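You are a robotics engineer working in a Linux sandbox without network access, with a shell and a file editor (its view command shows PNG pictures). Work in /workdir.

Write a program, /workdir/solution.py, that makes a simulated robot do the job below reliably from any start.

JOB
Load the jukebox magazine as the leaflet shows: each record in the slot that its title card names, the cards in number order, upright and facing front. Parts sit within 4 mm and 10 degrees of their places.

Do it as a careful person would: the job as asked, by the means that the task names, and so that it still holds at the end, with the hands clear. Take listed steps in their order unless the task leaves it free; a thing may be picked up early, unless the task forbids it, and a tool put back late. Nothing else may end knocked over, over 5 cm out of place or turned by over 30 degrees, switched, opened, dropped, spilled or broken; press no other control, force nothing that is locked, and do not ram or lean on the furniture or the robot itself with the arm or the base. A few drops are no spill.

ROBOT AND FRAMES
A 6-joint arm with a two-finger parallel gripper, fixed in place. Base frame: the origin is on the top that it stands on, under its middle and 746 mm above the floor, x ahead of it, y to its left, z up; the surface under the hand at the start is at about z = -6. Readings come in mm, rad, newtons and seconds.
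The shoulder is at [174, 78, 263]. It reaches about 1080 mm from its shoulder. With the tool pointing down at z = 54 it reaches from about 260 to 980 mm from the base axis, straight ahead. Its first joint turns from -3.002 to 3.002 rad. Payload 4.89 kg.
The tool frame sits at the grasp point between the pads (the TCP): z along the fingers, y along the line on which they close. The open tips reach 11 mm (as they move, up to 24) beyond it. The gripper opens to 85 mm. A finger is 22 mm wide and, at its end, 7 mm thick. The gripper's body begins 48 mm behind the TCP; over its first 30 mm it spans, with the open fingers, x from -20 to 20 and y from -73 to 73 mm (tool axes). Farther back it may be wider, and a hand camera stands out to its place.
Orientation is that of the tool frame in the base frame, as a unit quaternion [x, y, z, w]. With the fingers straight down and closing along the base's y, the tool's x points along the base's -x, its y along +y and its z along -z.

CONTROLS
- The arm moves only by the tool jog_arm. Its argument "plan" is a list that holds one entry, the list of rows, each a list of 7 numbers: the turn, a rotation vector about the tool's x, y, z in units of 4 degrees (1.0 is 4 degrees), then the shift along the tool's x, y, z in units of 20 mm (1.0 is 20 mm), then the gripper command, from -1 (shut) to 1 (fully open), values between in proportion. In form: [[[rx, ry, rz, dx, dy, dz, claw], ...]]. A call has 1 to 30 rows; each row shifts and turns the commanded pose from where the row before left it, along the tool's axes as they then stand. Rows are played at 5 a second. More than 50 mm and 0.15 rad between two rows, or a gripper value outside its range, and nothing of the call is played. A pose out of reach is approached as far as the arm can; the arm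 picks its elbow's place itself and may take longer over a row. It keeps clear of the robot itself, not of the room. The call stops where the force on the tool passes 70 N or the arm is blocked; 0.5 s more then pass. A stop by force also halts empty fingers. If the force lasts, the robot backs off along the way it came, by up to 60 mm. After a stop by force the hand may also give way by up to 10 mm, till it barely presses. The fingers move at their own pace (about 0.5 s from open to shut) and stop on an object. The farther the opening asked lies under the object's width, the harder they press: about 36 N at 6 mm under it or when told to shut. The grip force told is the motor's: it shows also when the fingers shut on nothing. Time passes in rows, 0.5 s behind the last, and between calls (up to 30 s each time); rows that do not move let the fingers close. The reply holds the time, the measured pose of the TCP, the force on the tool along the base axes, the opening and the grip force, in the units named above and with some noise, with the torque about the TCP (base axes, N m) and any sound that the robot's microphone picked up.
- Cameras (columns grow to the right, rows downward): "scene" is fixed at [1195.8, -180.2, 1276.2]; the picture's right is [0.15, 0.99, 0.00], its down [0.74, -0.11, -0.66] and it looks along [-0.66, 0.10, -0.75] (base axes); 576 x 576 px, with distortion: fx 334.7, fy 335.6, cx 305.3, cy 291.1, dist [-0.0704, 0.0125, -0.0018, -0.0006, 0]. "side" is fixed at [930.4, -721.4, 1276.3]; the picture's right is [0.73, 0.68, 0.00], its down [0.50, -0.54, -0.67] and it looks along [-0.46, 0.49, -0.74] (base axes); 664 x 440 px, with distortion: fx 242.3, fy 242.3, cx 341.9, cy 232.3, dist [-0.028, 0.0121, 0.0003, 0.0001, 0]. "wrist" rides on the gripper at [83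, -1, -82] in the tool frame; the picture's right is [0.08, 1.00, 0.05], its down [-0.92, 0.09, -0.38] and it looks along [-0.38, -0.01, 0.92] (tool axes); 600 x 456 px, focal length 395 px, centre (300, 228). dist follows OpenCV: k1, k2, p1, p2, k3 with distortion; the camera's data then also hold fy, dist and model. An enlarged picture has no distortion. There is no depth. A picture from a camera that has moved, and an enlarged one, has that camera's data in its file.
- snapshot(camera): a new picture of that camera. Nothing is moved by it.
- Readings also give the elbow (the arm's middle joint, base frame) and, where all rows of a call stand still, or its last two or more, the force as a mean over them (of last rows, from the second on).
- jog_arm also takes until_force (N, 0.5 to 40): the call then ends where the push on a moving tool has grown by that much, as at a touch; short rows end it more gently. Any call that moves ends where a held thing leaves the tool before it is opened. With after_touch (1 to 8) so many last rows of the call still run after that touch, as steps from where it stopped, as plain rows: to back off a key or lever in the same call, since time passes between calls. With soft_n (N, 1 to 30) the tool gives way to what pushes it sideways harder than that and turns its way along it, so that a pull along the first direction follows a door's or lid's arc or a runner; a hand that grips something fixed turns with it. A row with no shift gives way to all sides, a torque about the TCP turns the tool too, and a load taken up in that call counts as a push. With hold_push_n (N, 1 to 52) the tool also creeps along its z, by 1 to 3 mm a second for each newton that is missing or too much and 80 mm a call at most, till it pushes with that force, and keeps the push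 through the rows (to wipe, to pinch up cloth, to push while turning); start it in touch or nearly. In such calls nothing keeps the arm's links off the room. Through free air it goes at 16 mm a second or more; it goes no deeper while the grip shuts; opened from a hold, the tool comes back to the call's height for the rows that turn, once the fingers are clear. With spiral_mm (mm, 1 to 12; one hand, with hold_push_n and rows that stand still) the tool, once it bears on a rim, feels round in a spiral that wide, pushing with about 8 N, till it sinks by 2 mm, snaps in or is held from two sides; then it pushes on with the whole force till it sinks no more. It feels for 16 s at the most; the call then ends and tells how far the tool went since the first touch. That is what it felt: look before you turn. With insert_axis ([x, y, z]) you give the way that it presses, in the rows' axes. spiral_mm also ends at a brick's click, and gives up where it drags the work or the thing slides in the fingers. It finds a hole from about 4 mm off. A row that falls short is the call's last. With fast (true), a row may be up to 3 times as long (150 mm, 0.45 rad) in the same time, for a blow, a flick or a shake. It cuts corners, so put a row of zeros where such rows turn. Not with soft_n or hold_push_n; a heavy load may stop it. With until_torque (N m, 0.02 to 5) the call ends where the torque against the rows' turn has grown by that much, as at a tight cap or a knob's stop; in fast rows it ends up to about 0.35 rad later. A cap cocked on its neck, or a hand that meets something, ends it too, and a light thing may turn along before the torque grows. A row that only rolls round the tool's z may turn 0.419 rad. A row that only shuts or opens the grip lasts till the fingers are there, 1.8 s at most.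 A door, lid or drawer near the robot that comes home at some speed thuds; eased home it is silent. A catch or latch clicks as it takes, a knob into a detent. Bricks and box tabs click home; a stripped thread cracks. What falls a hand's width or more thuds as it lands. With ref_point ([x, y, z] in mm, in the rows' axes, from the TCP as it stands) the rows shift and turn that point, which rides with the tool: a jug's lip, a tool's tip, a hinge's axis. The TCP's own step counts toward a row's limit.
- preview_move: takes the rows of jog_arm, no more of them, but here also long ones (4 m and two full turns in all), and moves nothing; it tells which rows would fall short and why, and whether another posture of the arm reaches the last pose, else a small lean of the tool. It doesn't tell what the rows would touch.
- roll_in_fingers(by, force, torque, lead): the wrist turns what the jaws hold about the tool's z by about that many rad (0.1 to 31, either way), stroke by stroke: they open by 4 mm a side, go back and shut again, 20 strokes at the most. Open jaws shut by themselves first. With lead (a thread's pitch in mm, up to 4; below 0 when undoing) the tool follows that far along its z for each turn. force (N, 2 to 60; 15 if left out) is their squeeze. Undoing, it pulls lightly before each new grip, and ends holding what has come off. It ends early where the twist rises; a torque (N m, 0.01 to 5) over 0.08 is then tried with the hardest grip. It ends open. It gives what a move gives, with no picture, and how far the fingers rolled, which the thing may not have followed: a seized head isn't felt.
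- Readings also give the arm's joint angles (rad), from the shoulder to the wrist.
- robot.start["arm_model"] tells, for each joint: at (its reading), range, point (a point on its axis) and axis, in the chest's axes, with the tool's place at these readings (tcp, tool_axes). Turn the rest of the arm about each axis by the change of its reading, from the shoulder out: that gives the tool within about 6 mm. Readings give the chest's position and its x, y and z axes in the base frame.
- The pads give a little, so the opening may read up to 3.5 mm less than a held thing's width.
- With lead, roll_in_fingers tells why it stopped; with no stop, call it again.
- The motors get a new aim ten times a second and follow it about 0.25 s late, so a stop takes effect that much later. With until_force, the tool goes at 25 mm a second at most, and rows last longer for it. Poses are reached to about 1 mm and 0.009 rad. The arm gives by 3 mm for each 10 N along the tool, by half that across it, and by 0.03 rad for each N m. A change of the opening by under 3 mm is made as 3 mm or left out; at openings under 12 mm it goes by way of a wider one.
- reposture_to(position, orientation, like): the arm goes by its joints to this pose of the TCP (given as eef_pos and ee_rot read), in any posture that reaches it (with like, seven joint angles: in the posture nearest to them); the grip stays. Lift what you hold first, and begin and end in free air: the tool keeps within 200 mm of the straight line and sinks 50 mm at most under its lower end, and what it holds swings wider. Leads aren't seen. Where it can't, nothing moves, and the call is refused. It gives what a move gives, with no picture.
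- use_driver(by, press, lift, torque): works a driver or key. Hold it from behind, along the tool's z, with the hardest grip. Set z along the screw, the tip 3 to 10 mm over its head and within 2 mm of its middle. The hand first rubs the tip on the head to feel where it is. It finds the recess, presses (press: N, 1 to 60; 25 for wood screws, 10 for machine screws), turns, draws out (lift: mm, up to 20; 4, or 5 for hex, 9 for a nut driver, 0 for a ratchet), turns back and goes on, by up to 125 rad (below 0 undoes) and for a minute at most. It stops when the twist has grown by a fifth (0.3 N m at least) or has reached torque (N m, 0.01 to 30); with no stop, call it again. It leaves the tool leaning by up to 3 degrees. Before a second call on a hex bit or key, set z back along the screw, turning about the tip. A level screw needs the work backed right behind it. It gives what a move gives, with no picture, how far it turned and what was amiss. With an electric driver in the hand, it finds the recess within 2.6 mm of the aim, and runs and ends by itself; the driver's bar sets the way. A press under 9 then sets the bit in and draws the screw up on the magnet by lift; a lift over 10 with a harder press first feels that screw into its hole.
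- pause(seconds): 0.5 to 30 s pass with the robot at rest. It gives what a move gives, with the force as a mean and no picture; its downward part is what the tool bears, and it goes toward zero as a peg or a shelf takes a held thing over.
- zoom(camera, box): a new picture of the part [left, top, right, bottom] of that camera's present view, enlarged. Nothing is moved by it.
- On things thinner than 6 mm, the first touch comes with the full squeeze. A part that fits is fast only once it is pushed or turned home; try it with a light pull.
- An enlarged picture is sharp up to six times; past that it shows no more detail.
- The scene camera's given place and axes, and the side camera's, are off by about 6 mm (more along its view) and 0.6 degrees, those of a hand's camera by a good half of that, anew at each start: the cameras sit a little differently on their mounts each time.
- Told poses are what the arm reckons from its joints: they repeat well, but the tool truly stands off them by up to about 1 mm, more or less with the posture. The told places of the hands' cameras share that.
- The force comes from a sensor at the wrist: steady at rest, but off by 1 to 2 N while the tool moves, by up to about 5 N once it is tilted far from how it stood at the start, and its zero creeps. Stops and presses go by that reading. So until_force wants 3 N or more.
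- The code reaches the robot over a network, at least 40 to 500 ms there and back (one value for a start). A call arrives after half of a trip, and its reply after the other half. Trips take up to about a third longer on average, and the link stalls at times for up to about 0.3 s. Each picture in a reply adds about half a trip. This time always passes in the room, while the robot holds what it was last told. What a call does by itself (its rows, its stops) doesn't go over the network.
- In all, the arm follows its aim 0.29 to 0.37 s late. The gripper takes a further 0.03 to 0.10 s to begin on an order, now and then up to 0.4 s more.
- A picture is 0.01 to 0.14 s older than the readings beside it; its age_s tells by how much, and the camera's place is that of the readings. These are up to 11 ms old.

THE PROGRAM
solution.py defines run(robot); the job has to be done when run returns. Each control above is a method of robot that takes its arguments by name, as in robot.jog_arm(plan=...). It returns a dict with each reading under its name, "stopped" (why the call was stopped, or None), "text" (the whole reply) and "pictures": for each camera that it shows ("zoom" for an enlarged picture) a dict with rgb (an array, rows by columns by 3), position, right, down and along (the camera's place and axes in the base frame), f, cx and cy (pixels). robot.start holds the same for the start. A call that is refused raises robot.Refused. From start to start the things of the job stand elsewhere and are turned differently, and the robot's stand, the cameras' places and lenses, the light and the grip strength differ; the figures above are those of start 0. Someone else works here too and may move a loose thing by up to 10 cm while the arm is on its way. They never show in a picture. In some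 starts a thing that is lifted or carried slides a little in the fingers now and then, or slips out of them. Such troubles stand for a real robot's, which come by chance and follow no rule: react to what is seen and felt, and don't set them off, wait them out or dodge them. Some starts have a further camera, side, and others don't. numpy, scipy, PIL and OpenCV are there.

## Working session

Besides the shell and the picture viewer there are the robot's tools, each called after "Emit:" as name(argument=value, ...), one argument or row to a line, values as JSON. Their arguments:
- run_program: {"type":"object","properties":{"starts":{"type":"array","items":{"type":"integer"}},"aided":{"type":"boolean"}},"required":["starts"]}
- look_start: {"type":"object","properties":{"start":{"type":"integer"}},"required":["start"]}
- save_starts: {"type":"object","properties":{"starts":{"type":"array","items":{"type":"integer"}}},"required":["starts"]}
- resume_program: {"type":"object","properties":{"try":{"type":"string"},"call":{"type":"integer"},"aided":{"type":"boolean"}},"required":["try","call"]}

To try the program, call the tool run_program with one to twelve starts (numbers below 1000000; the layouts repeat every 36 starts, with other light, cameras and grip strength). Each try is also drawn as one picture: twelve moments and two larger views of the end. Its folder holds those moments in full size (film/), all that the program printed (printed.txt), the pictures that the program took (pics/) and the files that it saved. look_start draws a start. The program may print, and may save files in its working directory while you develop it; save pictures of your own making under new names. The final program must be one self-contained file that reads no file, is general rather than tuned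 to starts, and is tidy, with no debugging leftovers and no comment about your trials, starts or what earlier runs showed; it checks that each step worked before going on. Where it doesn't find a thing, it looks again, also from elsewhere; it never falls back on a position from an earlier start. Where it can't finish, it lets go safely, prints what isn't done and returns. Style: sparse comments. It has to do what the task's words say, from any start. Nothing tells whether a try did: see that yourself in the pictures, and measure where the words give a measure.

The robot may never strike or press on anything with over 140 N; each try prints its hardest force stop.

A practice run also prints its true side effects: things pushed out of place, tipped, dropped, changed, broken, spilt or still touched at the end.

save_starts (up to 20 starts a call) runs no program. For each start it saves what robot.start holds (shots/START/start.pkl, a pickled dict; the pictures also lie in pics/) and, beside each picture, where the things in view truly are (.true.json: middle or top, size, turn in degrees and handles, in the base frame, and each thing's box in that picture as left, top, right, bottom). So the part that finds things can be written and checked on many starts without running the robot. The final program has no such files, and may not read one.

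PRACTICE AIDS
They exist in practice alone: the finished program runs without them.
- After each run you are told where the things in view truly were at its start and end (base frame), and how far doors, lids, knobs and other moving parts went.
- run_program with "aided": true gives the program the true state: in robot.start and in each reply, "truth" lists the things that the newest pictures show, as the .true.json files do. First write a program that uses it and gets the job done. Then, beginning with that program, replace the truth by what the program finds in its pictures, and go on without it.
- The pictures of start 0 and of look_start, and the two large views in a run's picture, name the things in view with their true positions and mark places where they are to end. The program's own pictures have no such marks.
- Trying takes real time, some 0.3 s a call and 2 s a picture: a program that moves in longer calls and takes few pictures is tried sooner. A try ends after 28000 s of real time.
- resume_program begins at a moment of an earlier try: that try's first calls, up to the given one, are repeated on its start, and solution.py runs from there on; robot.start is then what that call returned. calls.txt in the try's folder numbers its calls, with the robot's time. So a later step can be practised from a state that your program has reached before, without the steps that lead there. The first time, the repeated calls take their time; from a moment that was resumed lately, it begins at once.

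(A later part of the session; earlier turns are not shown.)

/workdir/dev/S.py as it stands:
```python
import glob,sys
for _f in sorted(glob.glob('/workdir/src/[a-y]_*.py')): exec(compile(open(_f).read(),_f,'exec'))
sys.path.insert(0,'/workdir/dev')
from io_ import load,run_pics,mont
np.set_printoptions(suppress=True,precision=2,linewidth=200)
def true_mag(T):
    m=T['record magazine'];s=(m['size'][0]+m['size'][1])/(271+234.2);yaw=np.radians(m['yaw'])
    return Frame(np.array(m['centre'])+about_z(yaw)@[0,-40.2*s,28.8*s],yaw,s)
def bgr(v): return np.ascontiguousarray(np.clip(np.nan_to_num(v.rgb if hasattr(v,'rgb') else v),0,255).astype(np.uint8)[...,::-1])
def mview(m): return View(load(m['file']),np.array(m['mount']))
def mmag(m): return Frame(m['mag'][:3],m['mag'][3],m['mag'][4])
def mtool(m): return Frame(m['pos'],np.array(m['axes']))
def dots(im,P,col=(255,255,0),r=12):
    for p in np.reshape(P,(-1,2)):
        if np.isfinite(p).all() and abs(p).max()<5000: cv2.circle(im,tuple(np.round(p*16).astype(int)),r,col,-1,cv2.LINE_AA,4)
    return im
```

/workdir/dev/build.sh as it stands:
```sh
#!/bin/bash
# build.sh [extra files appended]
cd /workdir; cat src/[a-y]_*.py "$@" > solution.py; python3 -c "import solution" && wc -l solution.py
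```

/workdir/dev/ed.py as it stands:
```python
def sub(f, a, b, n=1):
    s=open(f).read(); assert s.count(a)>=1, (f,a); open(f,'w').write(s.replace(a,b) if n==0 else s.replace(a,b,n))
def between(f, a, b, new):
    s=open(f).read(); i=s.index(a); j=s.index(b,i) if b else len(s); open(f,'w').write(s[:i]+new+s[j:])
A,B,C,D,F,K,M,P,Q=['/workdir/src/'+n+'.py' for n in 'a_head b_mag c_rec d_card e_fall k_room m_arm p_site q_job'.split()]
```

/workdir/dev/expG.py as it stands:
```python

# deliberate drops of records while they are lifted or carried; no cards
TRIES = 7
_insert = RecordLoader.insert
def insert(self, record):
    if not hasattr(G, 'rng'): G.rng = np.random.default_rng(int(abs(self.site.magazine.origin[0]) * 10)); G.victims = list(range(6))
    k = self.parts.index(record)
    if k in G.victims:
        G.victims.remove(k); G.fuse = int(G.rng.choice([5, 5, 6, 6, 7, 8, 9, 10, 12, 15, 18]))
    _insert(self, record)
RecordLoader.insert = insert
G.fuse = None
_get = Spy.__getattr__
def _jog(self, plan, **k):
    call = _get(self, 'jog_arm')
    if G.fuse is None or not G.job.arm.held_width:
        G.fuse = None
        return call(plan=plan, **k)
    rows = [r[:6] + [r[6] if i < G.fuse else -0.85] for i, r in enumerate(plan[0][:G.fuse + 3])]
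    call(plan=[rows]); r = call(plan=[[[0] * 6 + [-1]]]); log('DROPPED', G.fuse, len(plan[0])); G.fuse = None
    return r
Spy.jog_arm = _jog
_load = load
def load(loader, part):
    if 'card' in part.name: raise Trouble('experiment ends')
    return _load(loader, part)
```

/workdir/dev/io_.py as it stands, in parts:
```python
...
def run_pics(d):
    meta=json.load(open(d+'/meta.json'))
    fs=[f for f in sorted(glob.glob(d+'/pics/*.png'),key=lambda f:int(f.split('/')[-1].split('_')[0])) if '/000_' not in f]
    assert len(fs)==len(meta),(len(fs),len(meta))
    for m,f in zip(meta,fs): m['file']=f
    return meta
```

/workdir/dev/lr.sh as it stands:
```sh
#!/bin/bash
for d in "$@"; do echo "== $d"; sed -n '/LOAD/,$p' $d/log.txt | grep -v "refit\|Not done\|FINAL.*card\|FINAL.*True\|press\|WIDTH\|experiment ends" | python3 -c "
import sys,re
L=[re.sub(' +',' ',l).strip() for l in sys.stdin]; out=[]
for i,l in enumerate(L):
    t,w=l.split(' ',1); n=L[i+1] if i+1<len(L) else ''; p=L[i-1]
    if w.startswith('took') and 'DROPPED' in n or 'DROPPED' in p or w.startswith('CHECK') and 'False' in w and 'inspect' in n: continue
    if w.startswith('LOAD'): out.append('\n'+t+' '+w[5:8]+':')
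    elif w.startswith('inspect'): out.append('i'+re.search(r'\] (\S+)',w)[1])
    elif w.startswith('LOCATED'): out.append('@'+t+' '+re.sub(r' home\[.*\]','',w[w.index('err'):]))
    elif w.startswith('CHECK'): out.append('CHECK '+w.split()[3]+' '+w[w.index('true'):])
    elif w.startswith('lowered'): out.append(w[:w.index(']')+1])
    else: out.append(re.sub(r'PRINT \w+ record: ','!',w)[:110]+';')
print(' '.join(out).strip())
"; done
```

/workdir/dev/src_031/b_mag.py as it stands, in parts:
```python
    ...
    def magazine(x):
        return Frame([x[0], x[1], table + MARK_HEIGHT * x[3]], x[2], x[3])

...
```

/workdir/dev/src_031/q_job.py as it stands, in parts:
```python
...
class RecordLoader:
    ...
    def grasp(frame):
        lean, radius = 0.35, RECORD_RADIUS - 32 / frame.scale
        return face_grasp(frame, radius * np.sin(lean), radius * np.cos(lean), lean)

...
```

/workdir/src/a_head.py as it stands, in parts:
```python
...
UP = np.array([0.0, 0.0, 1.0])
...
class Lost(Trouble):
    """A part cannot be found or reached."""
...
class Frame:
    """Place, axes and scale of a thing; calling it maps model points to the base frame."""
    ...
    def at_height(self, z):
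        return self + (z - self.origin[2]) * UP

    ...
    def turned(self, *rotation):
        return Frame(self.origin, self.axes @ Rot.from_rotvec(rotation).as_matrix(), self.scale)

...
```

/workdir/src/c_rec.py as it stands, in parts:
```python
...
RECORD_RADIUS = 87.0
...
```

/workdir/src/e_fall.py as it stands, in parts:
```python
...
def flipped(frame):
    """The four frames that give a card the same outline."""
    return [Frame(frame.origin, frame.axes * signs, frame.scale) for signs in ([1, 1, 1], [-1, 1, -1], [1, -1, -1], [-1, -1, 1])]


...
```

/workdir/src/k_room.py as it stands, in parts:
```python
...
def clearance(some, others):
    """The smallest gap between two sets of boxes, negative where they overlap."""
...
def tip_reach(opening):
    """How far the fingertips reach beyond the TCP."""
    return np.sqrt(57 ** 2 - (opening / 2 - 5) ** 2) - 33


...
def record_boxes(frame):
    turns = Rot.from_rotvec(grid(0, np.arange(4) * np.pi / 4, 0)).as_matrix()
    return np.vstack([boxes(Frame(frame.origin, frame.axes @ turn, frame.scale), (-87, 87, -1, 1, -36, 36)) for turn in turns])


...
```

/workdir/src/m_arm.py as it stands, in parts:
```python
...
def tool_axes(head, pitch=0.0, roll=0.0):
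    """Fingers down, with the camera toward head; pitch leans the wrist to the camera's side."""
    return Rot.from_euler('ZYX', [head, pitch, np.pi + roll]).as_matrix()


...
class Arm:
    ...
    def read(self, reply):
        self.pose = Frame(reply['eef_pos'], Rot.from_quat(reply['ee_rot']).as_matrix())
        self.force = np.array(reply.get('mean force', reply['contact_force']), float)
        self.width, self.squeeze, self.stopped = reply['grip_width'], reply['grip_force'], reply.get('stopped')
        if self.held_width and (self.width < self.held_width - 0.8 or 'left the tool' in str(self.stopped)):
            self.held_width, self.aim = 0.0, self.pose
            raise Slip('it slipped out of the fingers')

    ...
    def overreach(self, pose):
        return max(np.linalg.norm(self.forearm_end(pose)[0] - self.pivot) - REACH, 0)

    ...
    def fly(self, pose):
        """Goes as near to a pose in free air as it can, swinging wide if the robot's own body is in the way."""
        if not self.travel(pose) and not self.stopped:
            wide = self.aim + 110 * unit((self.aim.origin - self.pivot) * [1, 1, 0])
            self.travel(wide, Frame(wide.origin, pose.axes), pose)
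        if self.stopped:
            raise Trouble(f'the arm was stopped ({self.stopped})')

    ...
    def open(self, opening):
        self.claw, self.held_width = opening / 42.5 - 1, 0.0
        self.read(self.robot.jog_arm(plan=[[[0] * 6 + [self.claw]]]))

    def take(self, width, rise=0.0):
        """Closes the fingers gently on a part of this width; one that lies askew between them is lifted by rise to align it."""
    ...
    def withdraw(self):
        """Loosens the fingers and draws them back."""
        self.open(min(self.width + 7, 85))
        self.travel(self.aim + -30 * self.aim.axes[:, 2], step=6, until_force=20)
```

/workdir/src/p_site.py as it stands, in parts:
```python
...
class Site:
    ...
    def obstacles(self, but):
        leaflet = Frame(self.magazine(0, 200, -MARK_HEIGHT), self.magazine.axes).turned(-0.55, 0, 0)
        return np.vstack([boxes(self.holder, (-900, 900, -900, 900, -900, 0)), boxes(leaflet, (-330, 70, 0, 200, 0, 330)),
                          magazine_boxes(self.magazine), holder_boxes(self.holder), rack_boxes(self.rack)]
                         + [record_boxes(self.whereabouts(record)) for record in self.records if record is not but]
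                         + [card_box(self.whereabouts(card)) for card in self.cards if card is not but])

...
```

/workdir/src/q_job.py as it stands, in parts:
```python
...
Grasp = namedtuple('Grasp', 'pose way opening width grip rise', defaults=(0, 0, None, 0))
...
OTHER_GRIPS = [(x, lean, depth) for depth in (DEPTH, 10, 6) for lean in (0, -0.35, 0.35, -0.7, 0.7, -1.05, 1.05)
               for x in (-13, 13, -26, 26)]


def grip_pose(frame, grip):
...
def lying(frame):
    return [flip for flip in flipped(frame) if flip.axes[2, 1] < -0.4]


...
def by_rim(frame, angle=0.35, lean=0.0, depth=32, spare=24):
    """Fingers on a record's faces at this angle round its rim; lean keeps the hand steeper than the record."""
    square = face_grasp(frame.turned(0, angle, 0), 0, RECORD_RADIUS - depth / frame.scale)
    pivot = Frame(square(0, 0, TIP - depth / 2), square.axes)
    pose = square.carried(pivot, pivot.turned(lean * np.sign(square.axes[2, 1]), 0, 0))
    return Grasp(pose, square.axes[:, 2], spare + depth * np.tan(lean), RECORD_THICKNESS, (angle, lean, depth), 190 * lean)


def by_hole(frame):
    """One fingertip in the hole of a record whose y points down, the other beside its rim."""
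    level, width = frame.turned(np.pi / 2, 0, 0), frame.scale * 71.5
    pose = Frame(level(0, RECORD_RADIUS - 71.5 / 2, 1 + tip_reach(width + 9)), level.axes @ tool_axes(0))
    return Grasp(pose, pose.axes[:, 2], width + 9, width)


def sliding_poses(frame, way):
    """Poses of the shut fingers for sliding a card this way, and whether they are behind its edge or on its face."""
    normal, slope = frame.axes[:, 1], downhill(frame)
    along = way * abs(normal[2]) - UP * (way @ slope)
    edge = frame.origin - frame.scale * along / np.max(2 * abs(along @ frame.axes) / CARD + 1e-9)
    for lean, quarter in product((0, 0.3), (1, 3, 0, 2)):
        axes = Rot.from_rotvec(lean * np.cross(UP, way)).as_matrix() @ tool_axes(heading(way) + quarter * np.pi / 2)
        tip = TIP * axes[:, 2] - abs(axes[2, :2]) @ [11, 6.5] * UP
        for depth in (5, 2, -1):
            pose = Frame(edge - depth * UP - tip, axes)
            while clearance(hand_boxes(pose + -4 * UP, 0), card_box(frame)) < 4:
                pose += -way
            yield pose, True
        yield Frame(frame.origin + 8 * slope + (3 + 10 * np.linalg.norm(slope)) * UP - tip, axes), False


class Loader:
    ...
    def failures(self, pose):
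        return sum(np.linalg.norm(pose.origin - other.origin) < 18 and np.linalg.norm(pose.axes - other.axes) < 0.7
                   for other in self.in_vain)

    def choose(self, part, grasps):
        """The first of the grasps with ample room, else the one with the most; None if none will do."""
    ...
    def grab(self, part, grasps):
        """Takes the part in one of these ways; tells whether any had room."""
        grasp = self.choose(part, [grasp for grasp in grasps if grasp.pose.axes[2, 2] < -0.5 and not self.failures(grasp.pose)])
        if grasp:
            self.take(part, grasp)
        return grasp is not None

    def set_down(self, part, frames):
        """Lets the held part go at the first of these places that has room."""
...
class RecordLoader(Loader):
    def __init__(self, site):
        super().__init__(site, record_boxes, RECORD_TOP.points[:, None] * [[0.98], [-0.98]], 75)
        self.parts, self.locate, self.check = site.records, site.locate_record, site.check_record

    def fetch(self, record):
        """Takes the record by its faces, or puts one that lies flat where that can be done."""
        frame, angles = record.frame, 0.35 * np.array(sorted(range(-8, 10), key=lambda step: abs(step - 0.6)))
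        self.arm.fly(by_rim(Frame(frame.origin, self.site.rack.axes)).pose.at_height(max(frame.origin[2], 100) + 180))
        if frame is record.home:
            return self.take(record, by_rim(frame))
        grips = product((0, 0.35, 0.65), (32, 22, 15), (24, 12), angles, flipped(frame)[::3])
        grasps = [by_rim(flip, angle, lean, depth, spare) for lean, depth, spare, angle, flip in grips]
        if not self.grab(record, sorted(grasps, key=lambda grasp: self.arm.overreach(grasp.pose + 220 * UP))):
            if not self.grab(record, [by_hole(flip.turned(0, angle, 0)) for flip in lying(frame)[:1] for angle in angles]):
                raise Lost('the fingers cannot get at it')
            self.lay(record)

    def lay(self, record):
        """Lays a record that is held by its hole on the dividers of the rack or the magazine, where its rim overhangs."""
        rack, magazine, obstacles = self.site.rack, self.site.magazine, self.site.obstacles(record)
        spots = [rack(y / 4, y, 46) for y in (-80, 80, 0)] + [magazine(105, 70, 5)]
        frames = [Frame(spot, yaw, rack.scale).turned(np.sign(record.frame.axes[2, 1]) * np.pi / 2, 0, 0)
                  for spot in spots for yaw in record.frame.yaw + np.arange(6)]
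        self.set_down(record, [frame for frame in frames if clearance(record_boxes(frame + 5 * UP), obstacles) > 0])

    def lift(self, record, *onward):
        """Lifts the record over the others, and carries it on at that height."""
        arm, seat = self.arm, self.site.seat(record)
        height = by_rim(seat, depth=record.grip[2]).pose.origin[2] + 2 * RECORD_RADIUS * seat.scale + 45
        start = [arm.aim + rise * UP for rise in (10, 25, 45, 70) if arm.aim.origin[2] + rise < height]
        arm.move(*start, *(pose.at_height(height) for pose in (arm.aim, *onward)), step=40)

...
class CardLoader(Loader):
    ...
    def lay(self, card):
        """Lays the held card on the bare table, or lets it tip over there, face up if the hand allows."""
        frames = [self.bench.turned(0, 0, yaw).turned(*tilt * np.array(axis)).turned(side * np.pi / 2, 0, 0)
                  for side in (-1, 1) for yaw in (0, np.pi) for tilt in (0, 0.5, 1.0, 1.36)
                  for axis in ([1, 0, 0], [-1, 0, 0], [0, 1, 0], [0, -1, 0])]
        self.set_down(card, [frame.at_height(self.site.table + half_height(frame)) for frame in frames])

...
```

```bash
cd /workdir && python3 - <<'P'
exec(open('/workdir/dev/ed.py').read())
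sub(M,"self.claw, self.held_width = opening / 42.5 - 1, 0.0","self.claw, self.held_width = min(opening / 42.5 - 1, 1), 0.0")
sub(M,"self.open(min(self.width + 7, 85))","self.open(self.width + 7)")
between(Q,'def by_hole(','def sliding_poses(','''def by_hole(frame, lean):
    """One fingertip in the hole of a record whose y points down, the other beside its rim; leaning, they hold by their corners."""
    level, width = frame.turned(np.pi / 2, 0, 0), 68 if lean else 71.5
    axes, opening = level.axes @ tool_axes(0, lean), frame.scale * width + 9
    pose = Frame(level(0, RECORD_RADIUS - width / 2, 2) - axes @ [10 * np.sign(lean), 0, tip_reach(opening)], axes)
    return Grasp(pose, -level.axes[:, 2], opening, frame.scale * width)


def from_above(grasps):
    return [grasp for grasp in grasps if grasp.pose.axes[2, 2] < -0.5]


''')
sub(Q,"[grasp for grasp in grasps if grasp.pose.axes[2, 2] < -0.5 and not self.failures(grasp.pose)]","[grasp for grasp in from_above(grasps) if not self.failures(grasp.pose)]")
sub(Q,"               for x in (-13, 13, -26, 26)]\n","               for x in (-13, 13, -26, 26)]\nRIM_ANGLES = sorted(0.35 * np.arange(-8, 10), key=lambda angle: abs(angle - 0.2))\n")
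between(Q,'    def fetch(self, record):','    def lift(self, record','''    def rim_grasps(self, frame):
        """Grasps by the faces, first those from which the arm can lift straight up."""
        grips = product((0, 0.35, 0.65), (32, 22, 15), (24, 12), RIM_ANGLES, flipped(frame)[::3])
        grasps = from_above(by_rim(flip, angle, lean, depth, spare) for lean, depth, spare, angle, flip in grips)
        return sorted(grasps, key=lambda grasp: self.arm.overreach(grasp.pose + 220 * UP))

    def free_rest(self, record):
        """Frames of the record lying on the dividers of the magazine or the rack, with room at its overhanging rim."""
        site = self.site
        for spot in [site.magazine(105, 70, 5)] + [site.rack(x + y / 4, y, 46) for x in (0, -40, 40) for y in (-80, 0, 80)]:
            frames = [Frame(spot, record.frame.yaw + turn, site.rack.scale).turned(np.pi / 2, 0, 0) for turn in range(6)]
            if clearance(record_boxes(frames[0] + 5 * UP), site.obstacles(record)) > 0 and self.choose(record, self.rim_grasps(frames[0])):
                return [flip for frame in frames for flip in flipped(frame)[::2]]
        raise Lost('it lies flat, and there is no room to get it upright')

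    def fetch(self, record):
        """Takes the record by its faces, or one that lies flat by its hole and rim."""
        site, frame = self.site, record.frame
        self.arm.fly(by_rim(Frame(frame.origin, site.rack.axes)).pose.at_height(max(frame.origin[2], site.table + 100) + 180))
        if frame is record.home:
            self.take(record, by_rim(frame))
        elif not self.grab(record, self.rim_grasps(frame)):
            self.rest, leans = self.free_rest(record), (0,) if frame.origin[2] > site.table + 4 else (0.3, -0.3)
            ways = product(lying(frame)[:1], leans, RIM_ANGLES)
            if not self.grab(record, [by_hole(flip.turned(0, angle, 0), lean) for flip, lean, angle in ways]):
                raise Lost('the fingers cannot get at it')

''')
sub(Q,"            self.lay(record)\n","            self.set_down(record, self.rest + [record.frame])\n")
sub(Q,"self.parts, self.locate, self.check = site.records, site.locate_record, site.check_record","self.parts, self.locate, self.check, self.rest = site.records, site.locate_record, site.check_record, []")
sub(Q,'''        site = self.site
        for spot in [site.magazine(105''','''        site, obstacles = self.site, self.site.obstacles(record)
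        for spot in [site.magazine(105''')
sub(Q,"5 * UP), site.obstacles(record)) > 0","5 * UP), obstacles) > 0")
P
sed -i 's/TRIES = 7/TRIES = 9/' dev/expG.py; dev/build.sh dev/wrap.py dev/expG.py
```

```text
1723 solution.py
```

Emit:
run_program(
  starts=[21,27,3],
  aided=true,
)

```text
start 21: the program ran to its end; ended at 1112 s after 690 calls; force stops 0; side effects: jm record1 on the floor; picture: runs/038_start21/film.png
truly, at the start (base frame, mm): red record middle [768.0, -393.0, 98.0], turned 130.0 degrees; red title card middle [456.0, -15.0, 20.0], turned 130.0 degrees; yellow record middle [885.0, -336.0, 98.0], turned 130.0 degrees; yellow title card middle [475.0, 144.0, 20.0], turned 130.0 degrees; green record middle [688.0, -431.0, 98.0], turned 130.0 degrees; green title card middle [501.0, 23.0, 20.0], turned 130.0 degrees; blue record middle [807.0, -374.0, 98.0], turned 130.0 degrees; blue title card middle [386.0, 70.0, 20.0], turned 130.0 degrees; orange record middle [728.0, -412.0, 98.0], turned 130.0 degrees; orange title card middle [431.0, 107.0, 20.0], turned 130.0 degrees; purple record middle [846.0, -355.0, 98.0], turned 130.0 degrees; purple title card middle [545.0, 60.0, 20.0], turned 130.0 degrees
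truly, at the end (base frame, mm): red record middle [623.0, -298.0, 98.0], turned 28.0 degrees; red title card middle [456.0, -15.0, 20.0], turned 130.0 degrees; yellow record middle [2144.0, 236.0, -748.0], turned 25.0 degrees; yellow title card middle [475.0, 144.0, 20.0], turned 130.0 degrees; green record middle [588.0, -233.0, 98.0], turned 28.0 degrees; green title card middle [501.0, 23.0, 20.0], turned 130.0 degrees; blue record middle [564.0, -189.0, 98.0], turned 29.0 degrees; blue title card middle [386.0, 70.0, 20.0], turned 130.0 degrees; orange record middle [539.0, -144.0, 98.0], turned 28.0 degrees; orange title card middle [431.0, 107.0, 20.0], turned 130.0 degrees; purple record middle [516.0, -101.0, 98.0], turned 28.0 degrees; purple title card middle [545.0, 60.0, 20.0], turned 130.0 degrees; record magazine middle [612.0, -177.0, 25.0], turned 119.0 degrees

start 27: the program ran to its end; ended at 805 s after 473 calls; force stops 0; side effects: jm record1 on the floor; picture: runs/038_start27/film.png
truly, at the start (base frame, mm): red record middle [803.0, 311.0, 91.0], turned -180.0 degrees; red title card middle [309.0, 314.0, 18.0], turned -180.0 degrees; yellow record middle [832.0, 429.0, 91.0], turned -180.0 degrees; yellow title card middle [206.0, 422.0, 18.0], turned -180.0 degrees; green record middle [783.0, 232.0, 91.0], turned -180.0 degrees; green title card middle [308.0, 368.0, 18.0], turned -180.0 degrees; blue record middle [812.0, 351.0, 91.0], turned -180.0 degrees; blue title card middle [206.0, 314.0, 18.0], turned -180.0 degrees; orange record middle [793.0, 272.0, 91.0], turned -180.0 degrees; orange title card middle [206.0, 368.0, 18.0], turned -180.0 degrees; purple record middle [822.0, 391.0, 91.0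], turned -180.0 degrees; purple title card middle [308.0, 423.0, 18.0], turned -180.0 degrees; record magazine middle [544.0, 339.0, 23.0], turned 172.0 degrees; magazine leaflet middle [520.0, 52.0, 119.0], turned -172.0 degrees
truly, at the end (base frame, mm): red record middle [640.0, 280.0, 91.0], turned 75.0 degrees; red title card middle [309.0, 314.0, 18.0], turned -180.0 degrees; yellow record middle [1937.0, 515.0, -748.0], turned -126.0 degrees; yellow title card middle [206.0, 422.0, 18.0], turned -180.0 degrees; green record middle [570.0, 290.0, 91.0], turned 82.0 degrees; green title card middle [308.0, 368.0, 18.0], turned -180.0 degrees; blue record middle [527.0, 296.0, 91.0], turned 81.0 degrees; blue title card middle [206.0, 314.0, 18.0], turned -180.0 degrees; orange record middle [479.0, 303.0, 91.0], turned 82.0 degrees; orange title card middle [206.0, 368.0, 18.0], turned -180.0 degrees; purple record middle [434.0, 310.0, 91.0], turned 82.0 degrees; purple title card middle [308.0, 423.0, 18.0], turned -180.0 degrees; record magazine middle [544.0, 339.0, 23.0], turned 172.0 degrees

start 3: the program ran to its end; ended at 905 s after 570 calls; force stops 0; side effects: jm record0 on the floor; jm record5 was dropped, not set down; jm record3 was dropped, not set down; jm record4 was dropped, not set down; jm record1 was dropped, not set down; picture: runs/038_start3/film.png
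truly, at the start (base frame, mm): red record middle [278.0, -755.0, 103.0], turned 85.0 degrees; red title card middle [321.0, -268.0, 23.0], turned 85.0 degrees; yellow record middle [404.0, -798.0, 103.0], turned 85.0 degrees; yellow title card middle [448.0, -167.0, 23.0], turned 85.0 degrees; green record middle [194.0, -727.0, 103.0], turned 85.0 degrees; green title card middle [380.0, -273.0, 23.0], turned 85.0 degrees; blue record middle [320.0, -769.0, 103.0], turned 85.0 degrees; blue title card middle [330.0, -157.0, 23.0], turned 85.0 degrees; orange record middle [362.0, -784.0, 103.0], turned -95.0 degrees; orange title card middle [389.0, -162.0, 23.0], turned 85.0 degrees; purple record middle [236.0, -741.0, 103.0], turned -95.0 degrees; purple title card middle [439.0, -278.0, 23.0], turned 85.0 degrees; record magazine middle [327.0, -493.0, 28.0], turned 80.0 degrees
truly, at the end (base frame, mm): red record middle [156.0, -1810.0, -745.0], turned 49.0 degrees; red title card middle [321.0, -268.0, 23.0], turned 85.0 degrees; yellow record middle [526.0, -661.0, -2.0], turned 141.0 degrees; yellow title card middle [448.0, -167.0, 23.0], turned 85.0 degrees; green record middle [198.0, -727.0, 103.0], turned 86.0 degrees; green title card middle [380.0, -273.0, 23.0], turned 85.0 degrees; blue record middle [281.0, -473.0, 103.0], turned -10.0 degrees; blue title card middle [330.0, -157.0, 23.0], turned 85.0 degrees; orange record middle [290.0, -421.0, 103.0], turned 168.0 degrees; orange title card middle [389.0, -162.0, 23.0], turned 85.0 degrees; purple record middle [300.0, -371.0, 103.0], turned 170.0 degrees; purple title card middle [439.0, -278.0, 23.0], turned 85.0 degrees; record magazine middle [327.0, -494.0, 28.0], turned 80.0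 degrees
```

```bash
cd /workdir && dev/lr.sh runs/038_* | sed 's/chose None None None None/none/g; s/ inhand \[[^]]*\]//g'
```

```text
== runs/038_start21
64.0 red: DROPPED 5 24; i0.88 i0.88 @114.6 err [ 0. -0.4 1.7] at [-253.2 8.7 40.6] tilt 87 yaw 12 chose (1, 180) [ 0. 0. -2.3] 24 [ 0. 0. 32.]; took 2.1 2.1 [55.4, 54.7] 2.0 [1.5 1.8 0.2] tilt 87; lowered True [ 0.3 -0.5 0.7] CHECK True true [ 0.3 -0.9 -0.4] tilt 90 yaw -91 
159.1 yel: DROPPED 7 24; i0.42 i0.23 i0.22 i0.14 i0.24 i0.34 i0.21 i0.22 !it was not found again; 
290.2 gre: DROPPED 15 24; i0.87 i0.82 @343.2 err [ 0.3 -0.7 1.5] at [-135. 24.6 27.4] tilt 69 yaw -76 chose (1, 228) [-99. 18.6 -22.5] 24 [ 0.3 0. 32. ]; !the fingers did not close on it; i0.86 i0.83 @400.3 err [-0.2 -0.6 1.5] at [-133.6 31.3 28.4] tilt 71 yaw -74 chose (4, 220) [-104.9 37.5 -24.5] 24 [ 0.7 0. 32. ]; !the fingers did not close on it; i0.89 i0.86 @452.6 err [ 0.4 -0.6 1.6] at [-136.6 31.8 27.4] tilt 69 yaw -72 chose (4, 204) [ 83.9 -18.7 22.1] 24 [-0.3 0. 32. ]; !the fingers did not close on it; i0.86 i0.85 @513.4 err [ 0.2 -0.5 1.6] at [-130.3 31.7 23.6] tilt 73 yaw -81 chose (1, 194) [-96.5 0. -16.7] 24 [ 0. 0. 32.]; MOVED record magazine [610.0, -174.0, 25.0] [612.0, -177.0, 25.0]; !the fingers did not close on it; i0.71 i0.82 @570.2 err [ 0.2 -1. 2.4] at [-125.3 32.9 24.6] tilt 76 yaw -85 chose (0, 206) [84.5 19.4 14.8] 24 [ 0.3 0. 32. ]; !the fingers did not close on it; i0.72 i0.76 @625.7 err [ 0.2 -0.5 1.9] at [-125.3 33. 25.5] tilt 78 yaw -87 chose (0, 198) [78.1 0. 12.7] 24 [ 0. 0. 32.]; !the fingers did not close on it; i0.81 i0.76 @680.5 err [ 0. -0.3 2.6] at [-125.8 32.1 25.5] tilt 78 yaw -87 chose (1, 194) [-97.5 -19.6 -12.8] 24 [-0.3 0. 32. ]; !the fingers did not close on it; i0.88 i0.76 @733.2 err [ 0.1 -0.2 2.4] at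 [-125.9 27.9 25.5] tilt 79 yaw -88 chose (9, 186) [-111.3 39.2 -14.7] 24 [ 0.7 0. 22. ]; took 2.1 2.1 [56.0, 55.9] 2.0 [ 0.8 -0.8 2.2] tilt 78; lowered True [0.4 0.1 2.6] CHECK True true [ 0.3 -0.5 -0.4] tilt 90 yaw -90 
779.4 blu: !it is no longer where it was; i0.84 i0.92 @818.9 err [0.2 0. 2. ] at [-251.6 -29.6 40.6] tilt 88 yaw 12 chose (0, 170) [-2. 40.1 -3.2] 24 [ 0.7 0. 32. ]; DROPPED 6 25; i0.81 i0.94 @873.1 err [0.3 0. 1.7] at [-252. -28.4 40.6] tilt 87 yaw 12 chose (0, 180) [-1.2 20. -2.8] 24 [ 0.3 0. 32. ]; took 2.1 2.1 [55.7, 55.7] 2.0 [ 0.1 -0.1 1.2] tilt 87; lowered True [-0.4 -0.5 0.7] CHECK True true [-1.2 0.1 -0.4] tilt 90 yaw -89 
918.6 ora: DROPPED 5 23; i0.93 i0.94 @970.5 err [ 0.1 -1.1 0.9] at [-246.9 48.5 40.6] tilt 91 yaw 11 chose (0, 180) [ 0. 20. 1.4] 24 [ 0.3 0. 32. ]; took 2.1 2.1 [56.1, 55.4] 2.0 [ 0.3 -0.3 1.3] tilt 91; lowered True [ 0.2 -0.6 -0.3] CHECK True true [ 0.2 0.2 -0.4] tilt 89 yaw -90 
1015.4 pur: DROPPED 5 23; i0.67 i0.81 @1065.9 err [-0.1 0. 2. ] at [-253.8 -71.4 40.6] tilt 88 yaw 12 chose (4, 180) [-1.2 20. -1.9] 12 [ 0.3 0. 32. ]; took 2.1 2.1 [55.0, 55.2] 2.0 [0.4 0.7 1.2] tilt 88; lowered True [-0.5 -0.5 0.3] CHECK True true [-1.7 -0.1 -0.4] tilt 90 yaw -90 FINAL yellow record False true [ -286.4 -1503.3 -799.2] tilt 0 yaw -93;
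== runs/038_start27
64.8 red: DROPPED 5 23; i0.87 i0.83 @117.3 err [-0.1 -0.9 0.1] at [-193.3 59.7 61.8] tilt 77 yaw -22 chose (0, 228) [357.1 19.5 -14. ] 24 [ 0.3 0. 32. ]; took 2.0 2.0 [26.4, 27.2] 2.0 [0.2 0.4 1.6] tilt 77; lowered True [-0.4 -1.2 0. ] CHECK True true [ 2.1 -0.9 -0.5] tilt 89 yaw -94 
163.0 yel: DROPPED 5 23; i0.35 i0.45 i0.24 i0.16 i0.45 i0.47 i0.07 i0.21 !it was not found again; 
299.6 gre: DROPPED 5 23; i0.80 i0.83 @355.3 err [ 0.2 -0.9 -1.3] at [-255.6 115.1 40.5] tilt 87 yaw 8 chose (0, 180) [358.9 20. -3.3] 24 [ 0.3 0. 32. ]; took 2.0 2.0 [26.9, 26.7] 2.0 [0.5 2.4 0.8] tilt 87; lowered True [-0.3 -1.2 -0.1] CHECK True true [-0.4 0.2 -0.5] tilt 90 yaw -90 
400.6 blu: DROPPED 18 23; i0.74 i0.98 @455.2 err [-0.5 -0.5 -0.2] at [-101.2 -154.8 -50.6] tilt 6 yaw -18 none; chose (25, 216) [566.5 0. -52.8] 48 [ 2.4 0.7 32. ]; chose (2, 18) [486.9 -3.8 -4.5] 79 None; took 71.0 71.0 [1.8, 18.9] 70.4 [1.3 0.8 7. ] tilt 6; chose (0, 13) [487. 0.2 0.7] 83 None; i0.19 i0.91 i0.92 @544.5 err [-0.4 -0.1 0.1] at [103. 70.7 4.1] tilt 0 yaw -18 chose (1, 216) [389.9 0.2 52.1] 48 [ 0.3 0.7 32. ]; took 2.0 2.0 [32.8, 26.2] 2.0 [ 0.9 -3.7 -0.8] tilt 38; lowered True [-1. -1.3 3.5] CHECK True true [-1.3 -0. -0.5] tilt 90 yaw -91 
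598.6 ora: DROPPED 9 23; i0.78 i0.91 @652.3 err [-0.2 -0.8 -1.1] at [-214. 89.6 21.3] tilt 60 yaw -1 chose (6, 228) [370.5 -17.2 -31.8] 24 [-0.3 0. 32. ]; took 2.0 2.0 [26.7, 26.9] 2.0 [-0.5 3.3 2.7] tilt 60; lowered True [-0.6 -1.2 3.7] CHECK True true [-0.2 0. -0.5] tilt 90 yaw -90 
700.0 pur: DROPPED 12 23; i0.59 i0.53 @755.9 err [ 0.1 -0.6 -0.7] at [-129. -50.3 48.6] tilt 117 yaw 13 chose (0, 228) [360.9 17.8 28.1] 24 [ 0.3 0. 32. ]; took 2.0 2.0 [26.2, 27.1] 2.0 [ 0.9 -3.7 -0.2] tilt 117; lowered True [-0.6 -0.7 -0.8] CHECK True true [-2.1 -0.3 -0.5] tilt 90 yaw -90 FINAL yellow record False true [-1309.4 -427.1 -849.9] tilt 180 yaw 62;
== runs/038_start3
64.5 red: DROPPED 5 24; i0.29 i0.26 i0.20 i0.32 i0.26 i0.22 i0.29 i0.21 i0.24 !it was not found again; 
208.2 yel: DROPPED 12 24; i0.24 i0.22 i0.09 i0.21 i0.09 i0.21 !it was not found again; 
317.5 gre: DROPPED 5 24; i0.60 i0.48 i0.45 i0.46 i0.39 i0.40 i0.59 i0.47 i0.37 i0.47 i0.07 !it was not found again; 
491.7 blu: DROPPED 15 24; i0.90 i0.71 @545.8 err [-0.7 -0.8 0.6] at [-146.5 35.7 45.1] tilt 62 yaw -14 chose (0, 228) [-43.5 17.7 -29.1] 24 [ 0.3 0. 32. ]; took 1.9 1.9 [86.2, 86.8] 2.0 [ 0.5 -0.2 0.5] tilt 62; lowered True [-0.3 -0.7 5.2] CHECK True true [-0.6 -0. 0.4] tilt 90 yaw -89 
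591.1 ora: DROPPED 12 24; i0.18 i0.20 i0.84 i0.89 @671.0 err [-1.2 -1.5 -0.5] at [-124.6 -143.5 -45.9] tilt 173 yaw 156 none; chose (12, 216) [80. 0. 52.8] 48 [ 1.4 0.7 32. ]; chose (4, 18) [-60.2 5.8 3.3] 86 None; took 76.3 76.3 [25.0, 25.0] 76.8 [-1.2 1.5 2.7] tilt 173; chose (1, 13) [-60.7 0.1 -0.1] 88 None; i0.22 i0.80 i0.82 @752.3 err [ 0.1 -0.8 -0.7] at [104.5 72.8 5.1] tilt 180 yaw 154 chose (188, 216) [75.9 0.2 52.6] 23 [ 1. 0.7 15. ]; took 1.9 1.9 [92.7, 86.0] 2.0 [ 0.9 0. -0.7] tilt 143; lowered True [-0.1 -0.4 3.1] CHECK True true [0.4 0.5 0.4] tilt 90 yaw 89 
807.5 pur: DROPPED 8 24; i0.84 i0.74 @859.2 err [-1.9 -0.6 -0.9] at [-240.9 81.5 41.4] tilt 90 yaw -175 chose (2, 180) [-0.4 0. 0. ] 24 [ 0. 0. 32.]; took 1.9 1.9 [86.7, 86.6] 2.0 [-0.4 0.3 1.1] tilt 90; lowered True [-0.1 -1.3 5.5] CHECK True true [-0.3 -0.1 0.4] tilt 90 yaw 91 FINAL red record False true [-1122.6 -112.6 -787.2] tilt 0 yaw -30; FINAL yellow record False true [ -58.7 -255.6 -97.2] tilt 178 yaw 62; FINAL green record False true [-198.6 32.7 0.4] tilt 93 yaw 7;
```

```bash
cd /workdir && export OMP_NUM_THREADS=1; python3 - <<'P'
exec(open('/workdir/dev/off.py').read())
R=lambda m: cv2.resize(bgr(mview(m)),(400,304),interpolation=cv2.INTER_AREA)
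a=run_pics('/workdir/runs/038_start21'); b=run_pics('/workdir/runs/038_start3')
g=[m for m in a if m['part'][:3]=='gre']; i=[k for k,m in enumerate(g) if m['tag'].endswith('grab/take')][0]
r1=[R(m) for m in g[i-3:i+1]]
y=[m for m in b if m['part'][:3]=='yel' and 'inspect' in m['tag']]; r2=[R(m) for m in [y[0],y[6],y[7],y[8]]]
g=[m for m in b if m['part'][:3]=='gre' and 'inspect' in m['tag']]; r3=[R(m) for m in g[2:6]]
cv2.imwrite('/tmp/t22.png',np.vstack([np.hstack(r) for r in (r1,r2,r3)]))
P
```

```text
(no output)
```

View /tmp/t22.png

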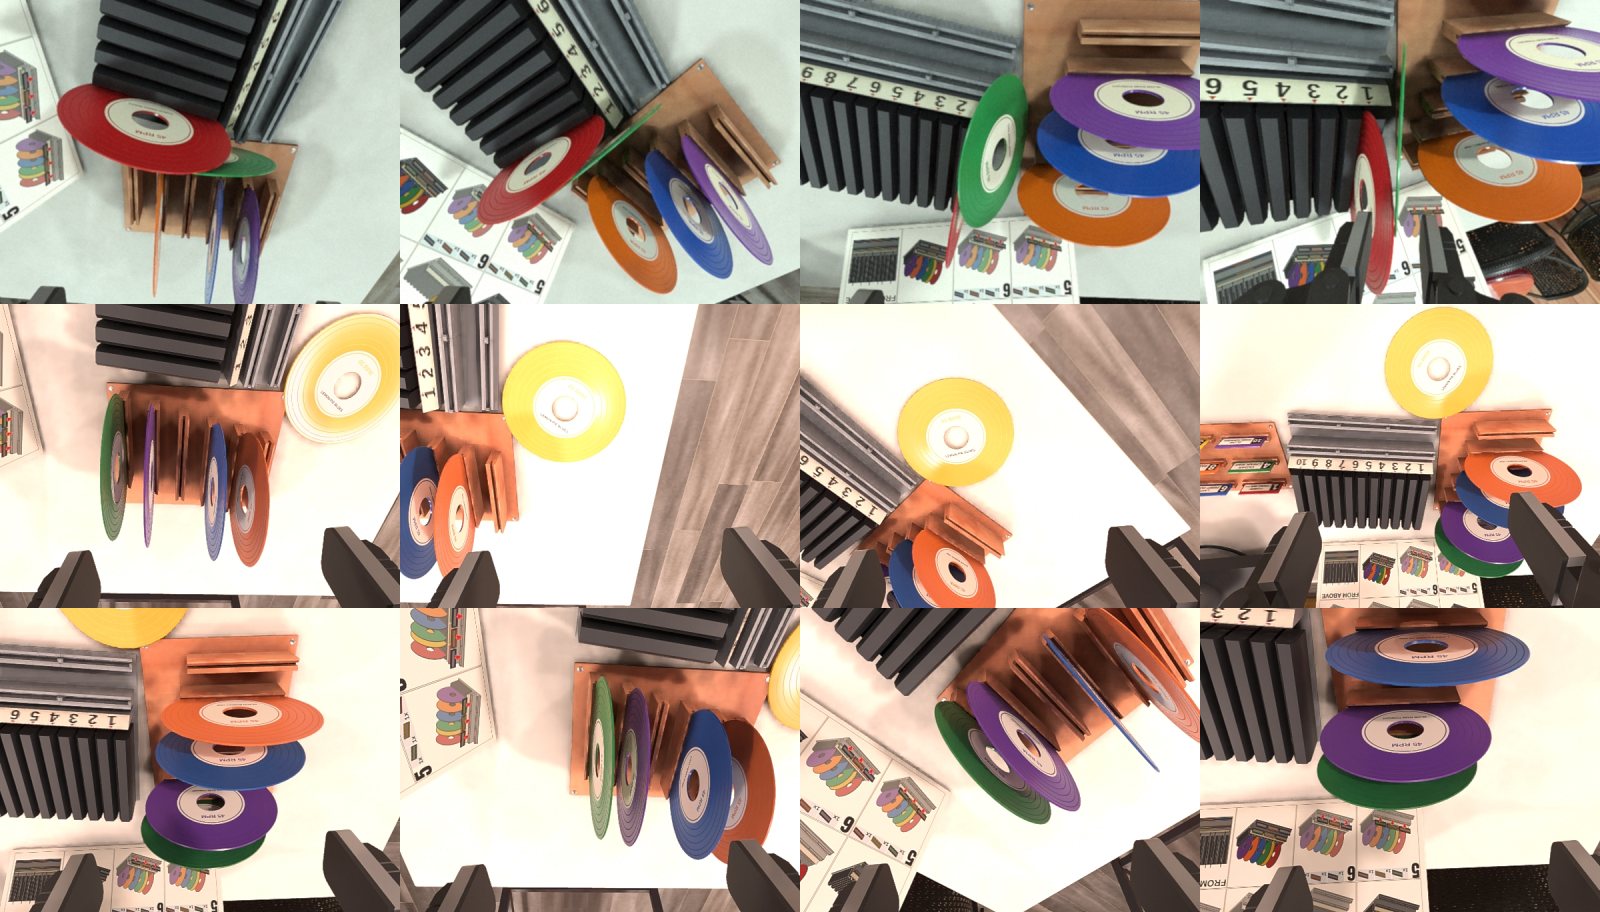

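```bash
cd /workdir && ls && ls dev src && wc -l src/* && cat dev/build.sh && cat dev/ed.py
```

```text
dev
pics
runs
shots
solution.py
src
start0
dev:
S.py
aided.py
base.py
bench.pkl
bench.py
bench_old.pkl
build.sh
bv.py
cal.pkl
ed.py
expA.py
expB.py
expC.py
expD.py
expE.py
expF.py
expG.py
expH.py
expR.py
fall.py
fallen.pkl
geo1.py
geo2.py
io_.py
judge.py
lg.sh
lib.py
lr.sh
ls.sh
m1.png
m2.png
mkR.py
mont.py
off.py
old_p_job.py
score.py
show.py
src_016
src_018
src_028
src_031
t.py
t1.py
t10.py
t11.py
t12.py
t13.py
t14.py
t15.py
t16.py
t17.py
t18.py
t19.py
t2.py
t20.py
t21.py
t3.py
t4.py
t5.py
t6.py
t7.py
t8.py
t9.py
tab.py
truths.pkl
wrap.py
x0.npy

src:
a_head.py
b_mag.py
c_rec.py
d_card.py
e_fall.py
k_room.py
m_arm.py
p_site.py
q_job.py
  130 src/a_head.py
  106 src/b_mag.py
  125 src/c_rec.py
   78 src/d_card.py
  164 src/e_fall.py
   61 src/k_room.py
  162 src/m_arm.py
  317 src/p_site.py
  441 src/q_job.py
 1584 total
#!/bin/bash
# build.sh [extra files appended]
cd /workdir; cat src/[a-y]_*.py "$@" > solution.py; python3 -c "import solution" && wc -l solution.py
def sub(f, a, b, n=1):
    s=open(f).read(); assert s.count(a)>=1, (f,a); open(f,'w').write(s.replace(a,b) if n==0 else s.replace(a,b,n))
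def between(f, a, b, new):
    s=open(f).read(); i=s.index(a); j=s.index(b,i) if b else len(s); open(f,'w').write(s[:i]+new+s[j:])
A,B,C,D,F,K,M,P,Q=['/workdir/src/'+n+'.py' for n in 'a_head b_mag c_rec d_card e_fall k_room m_arm p_site q_job'.split()]
```

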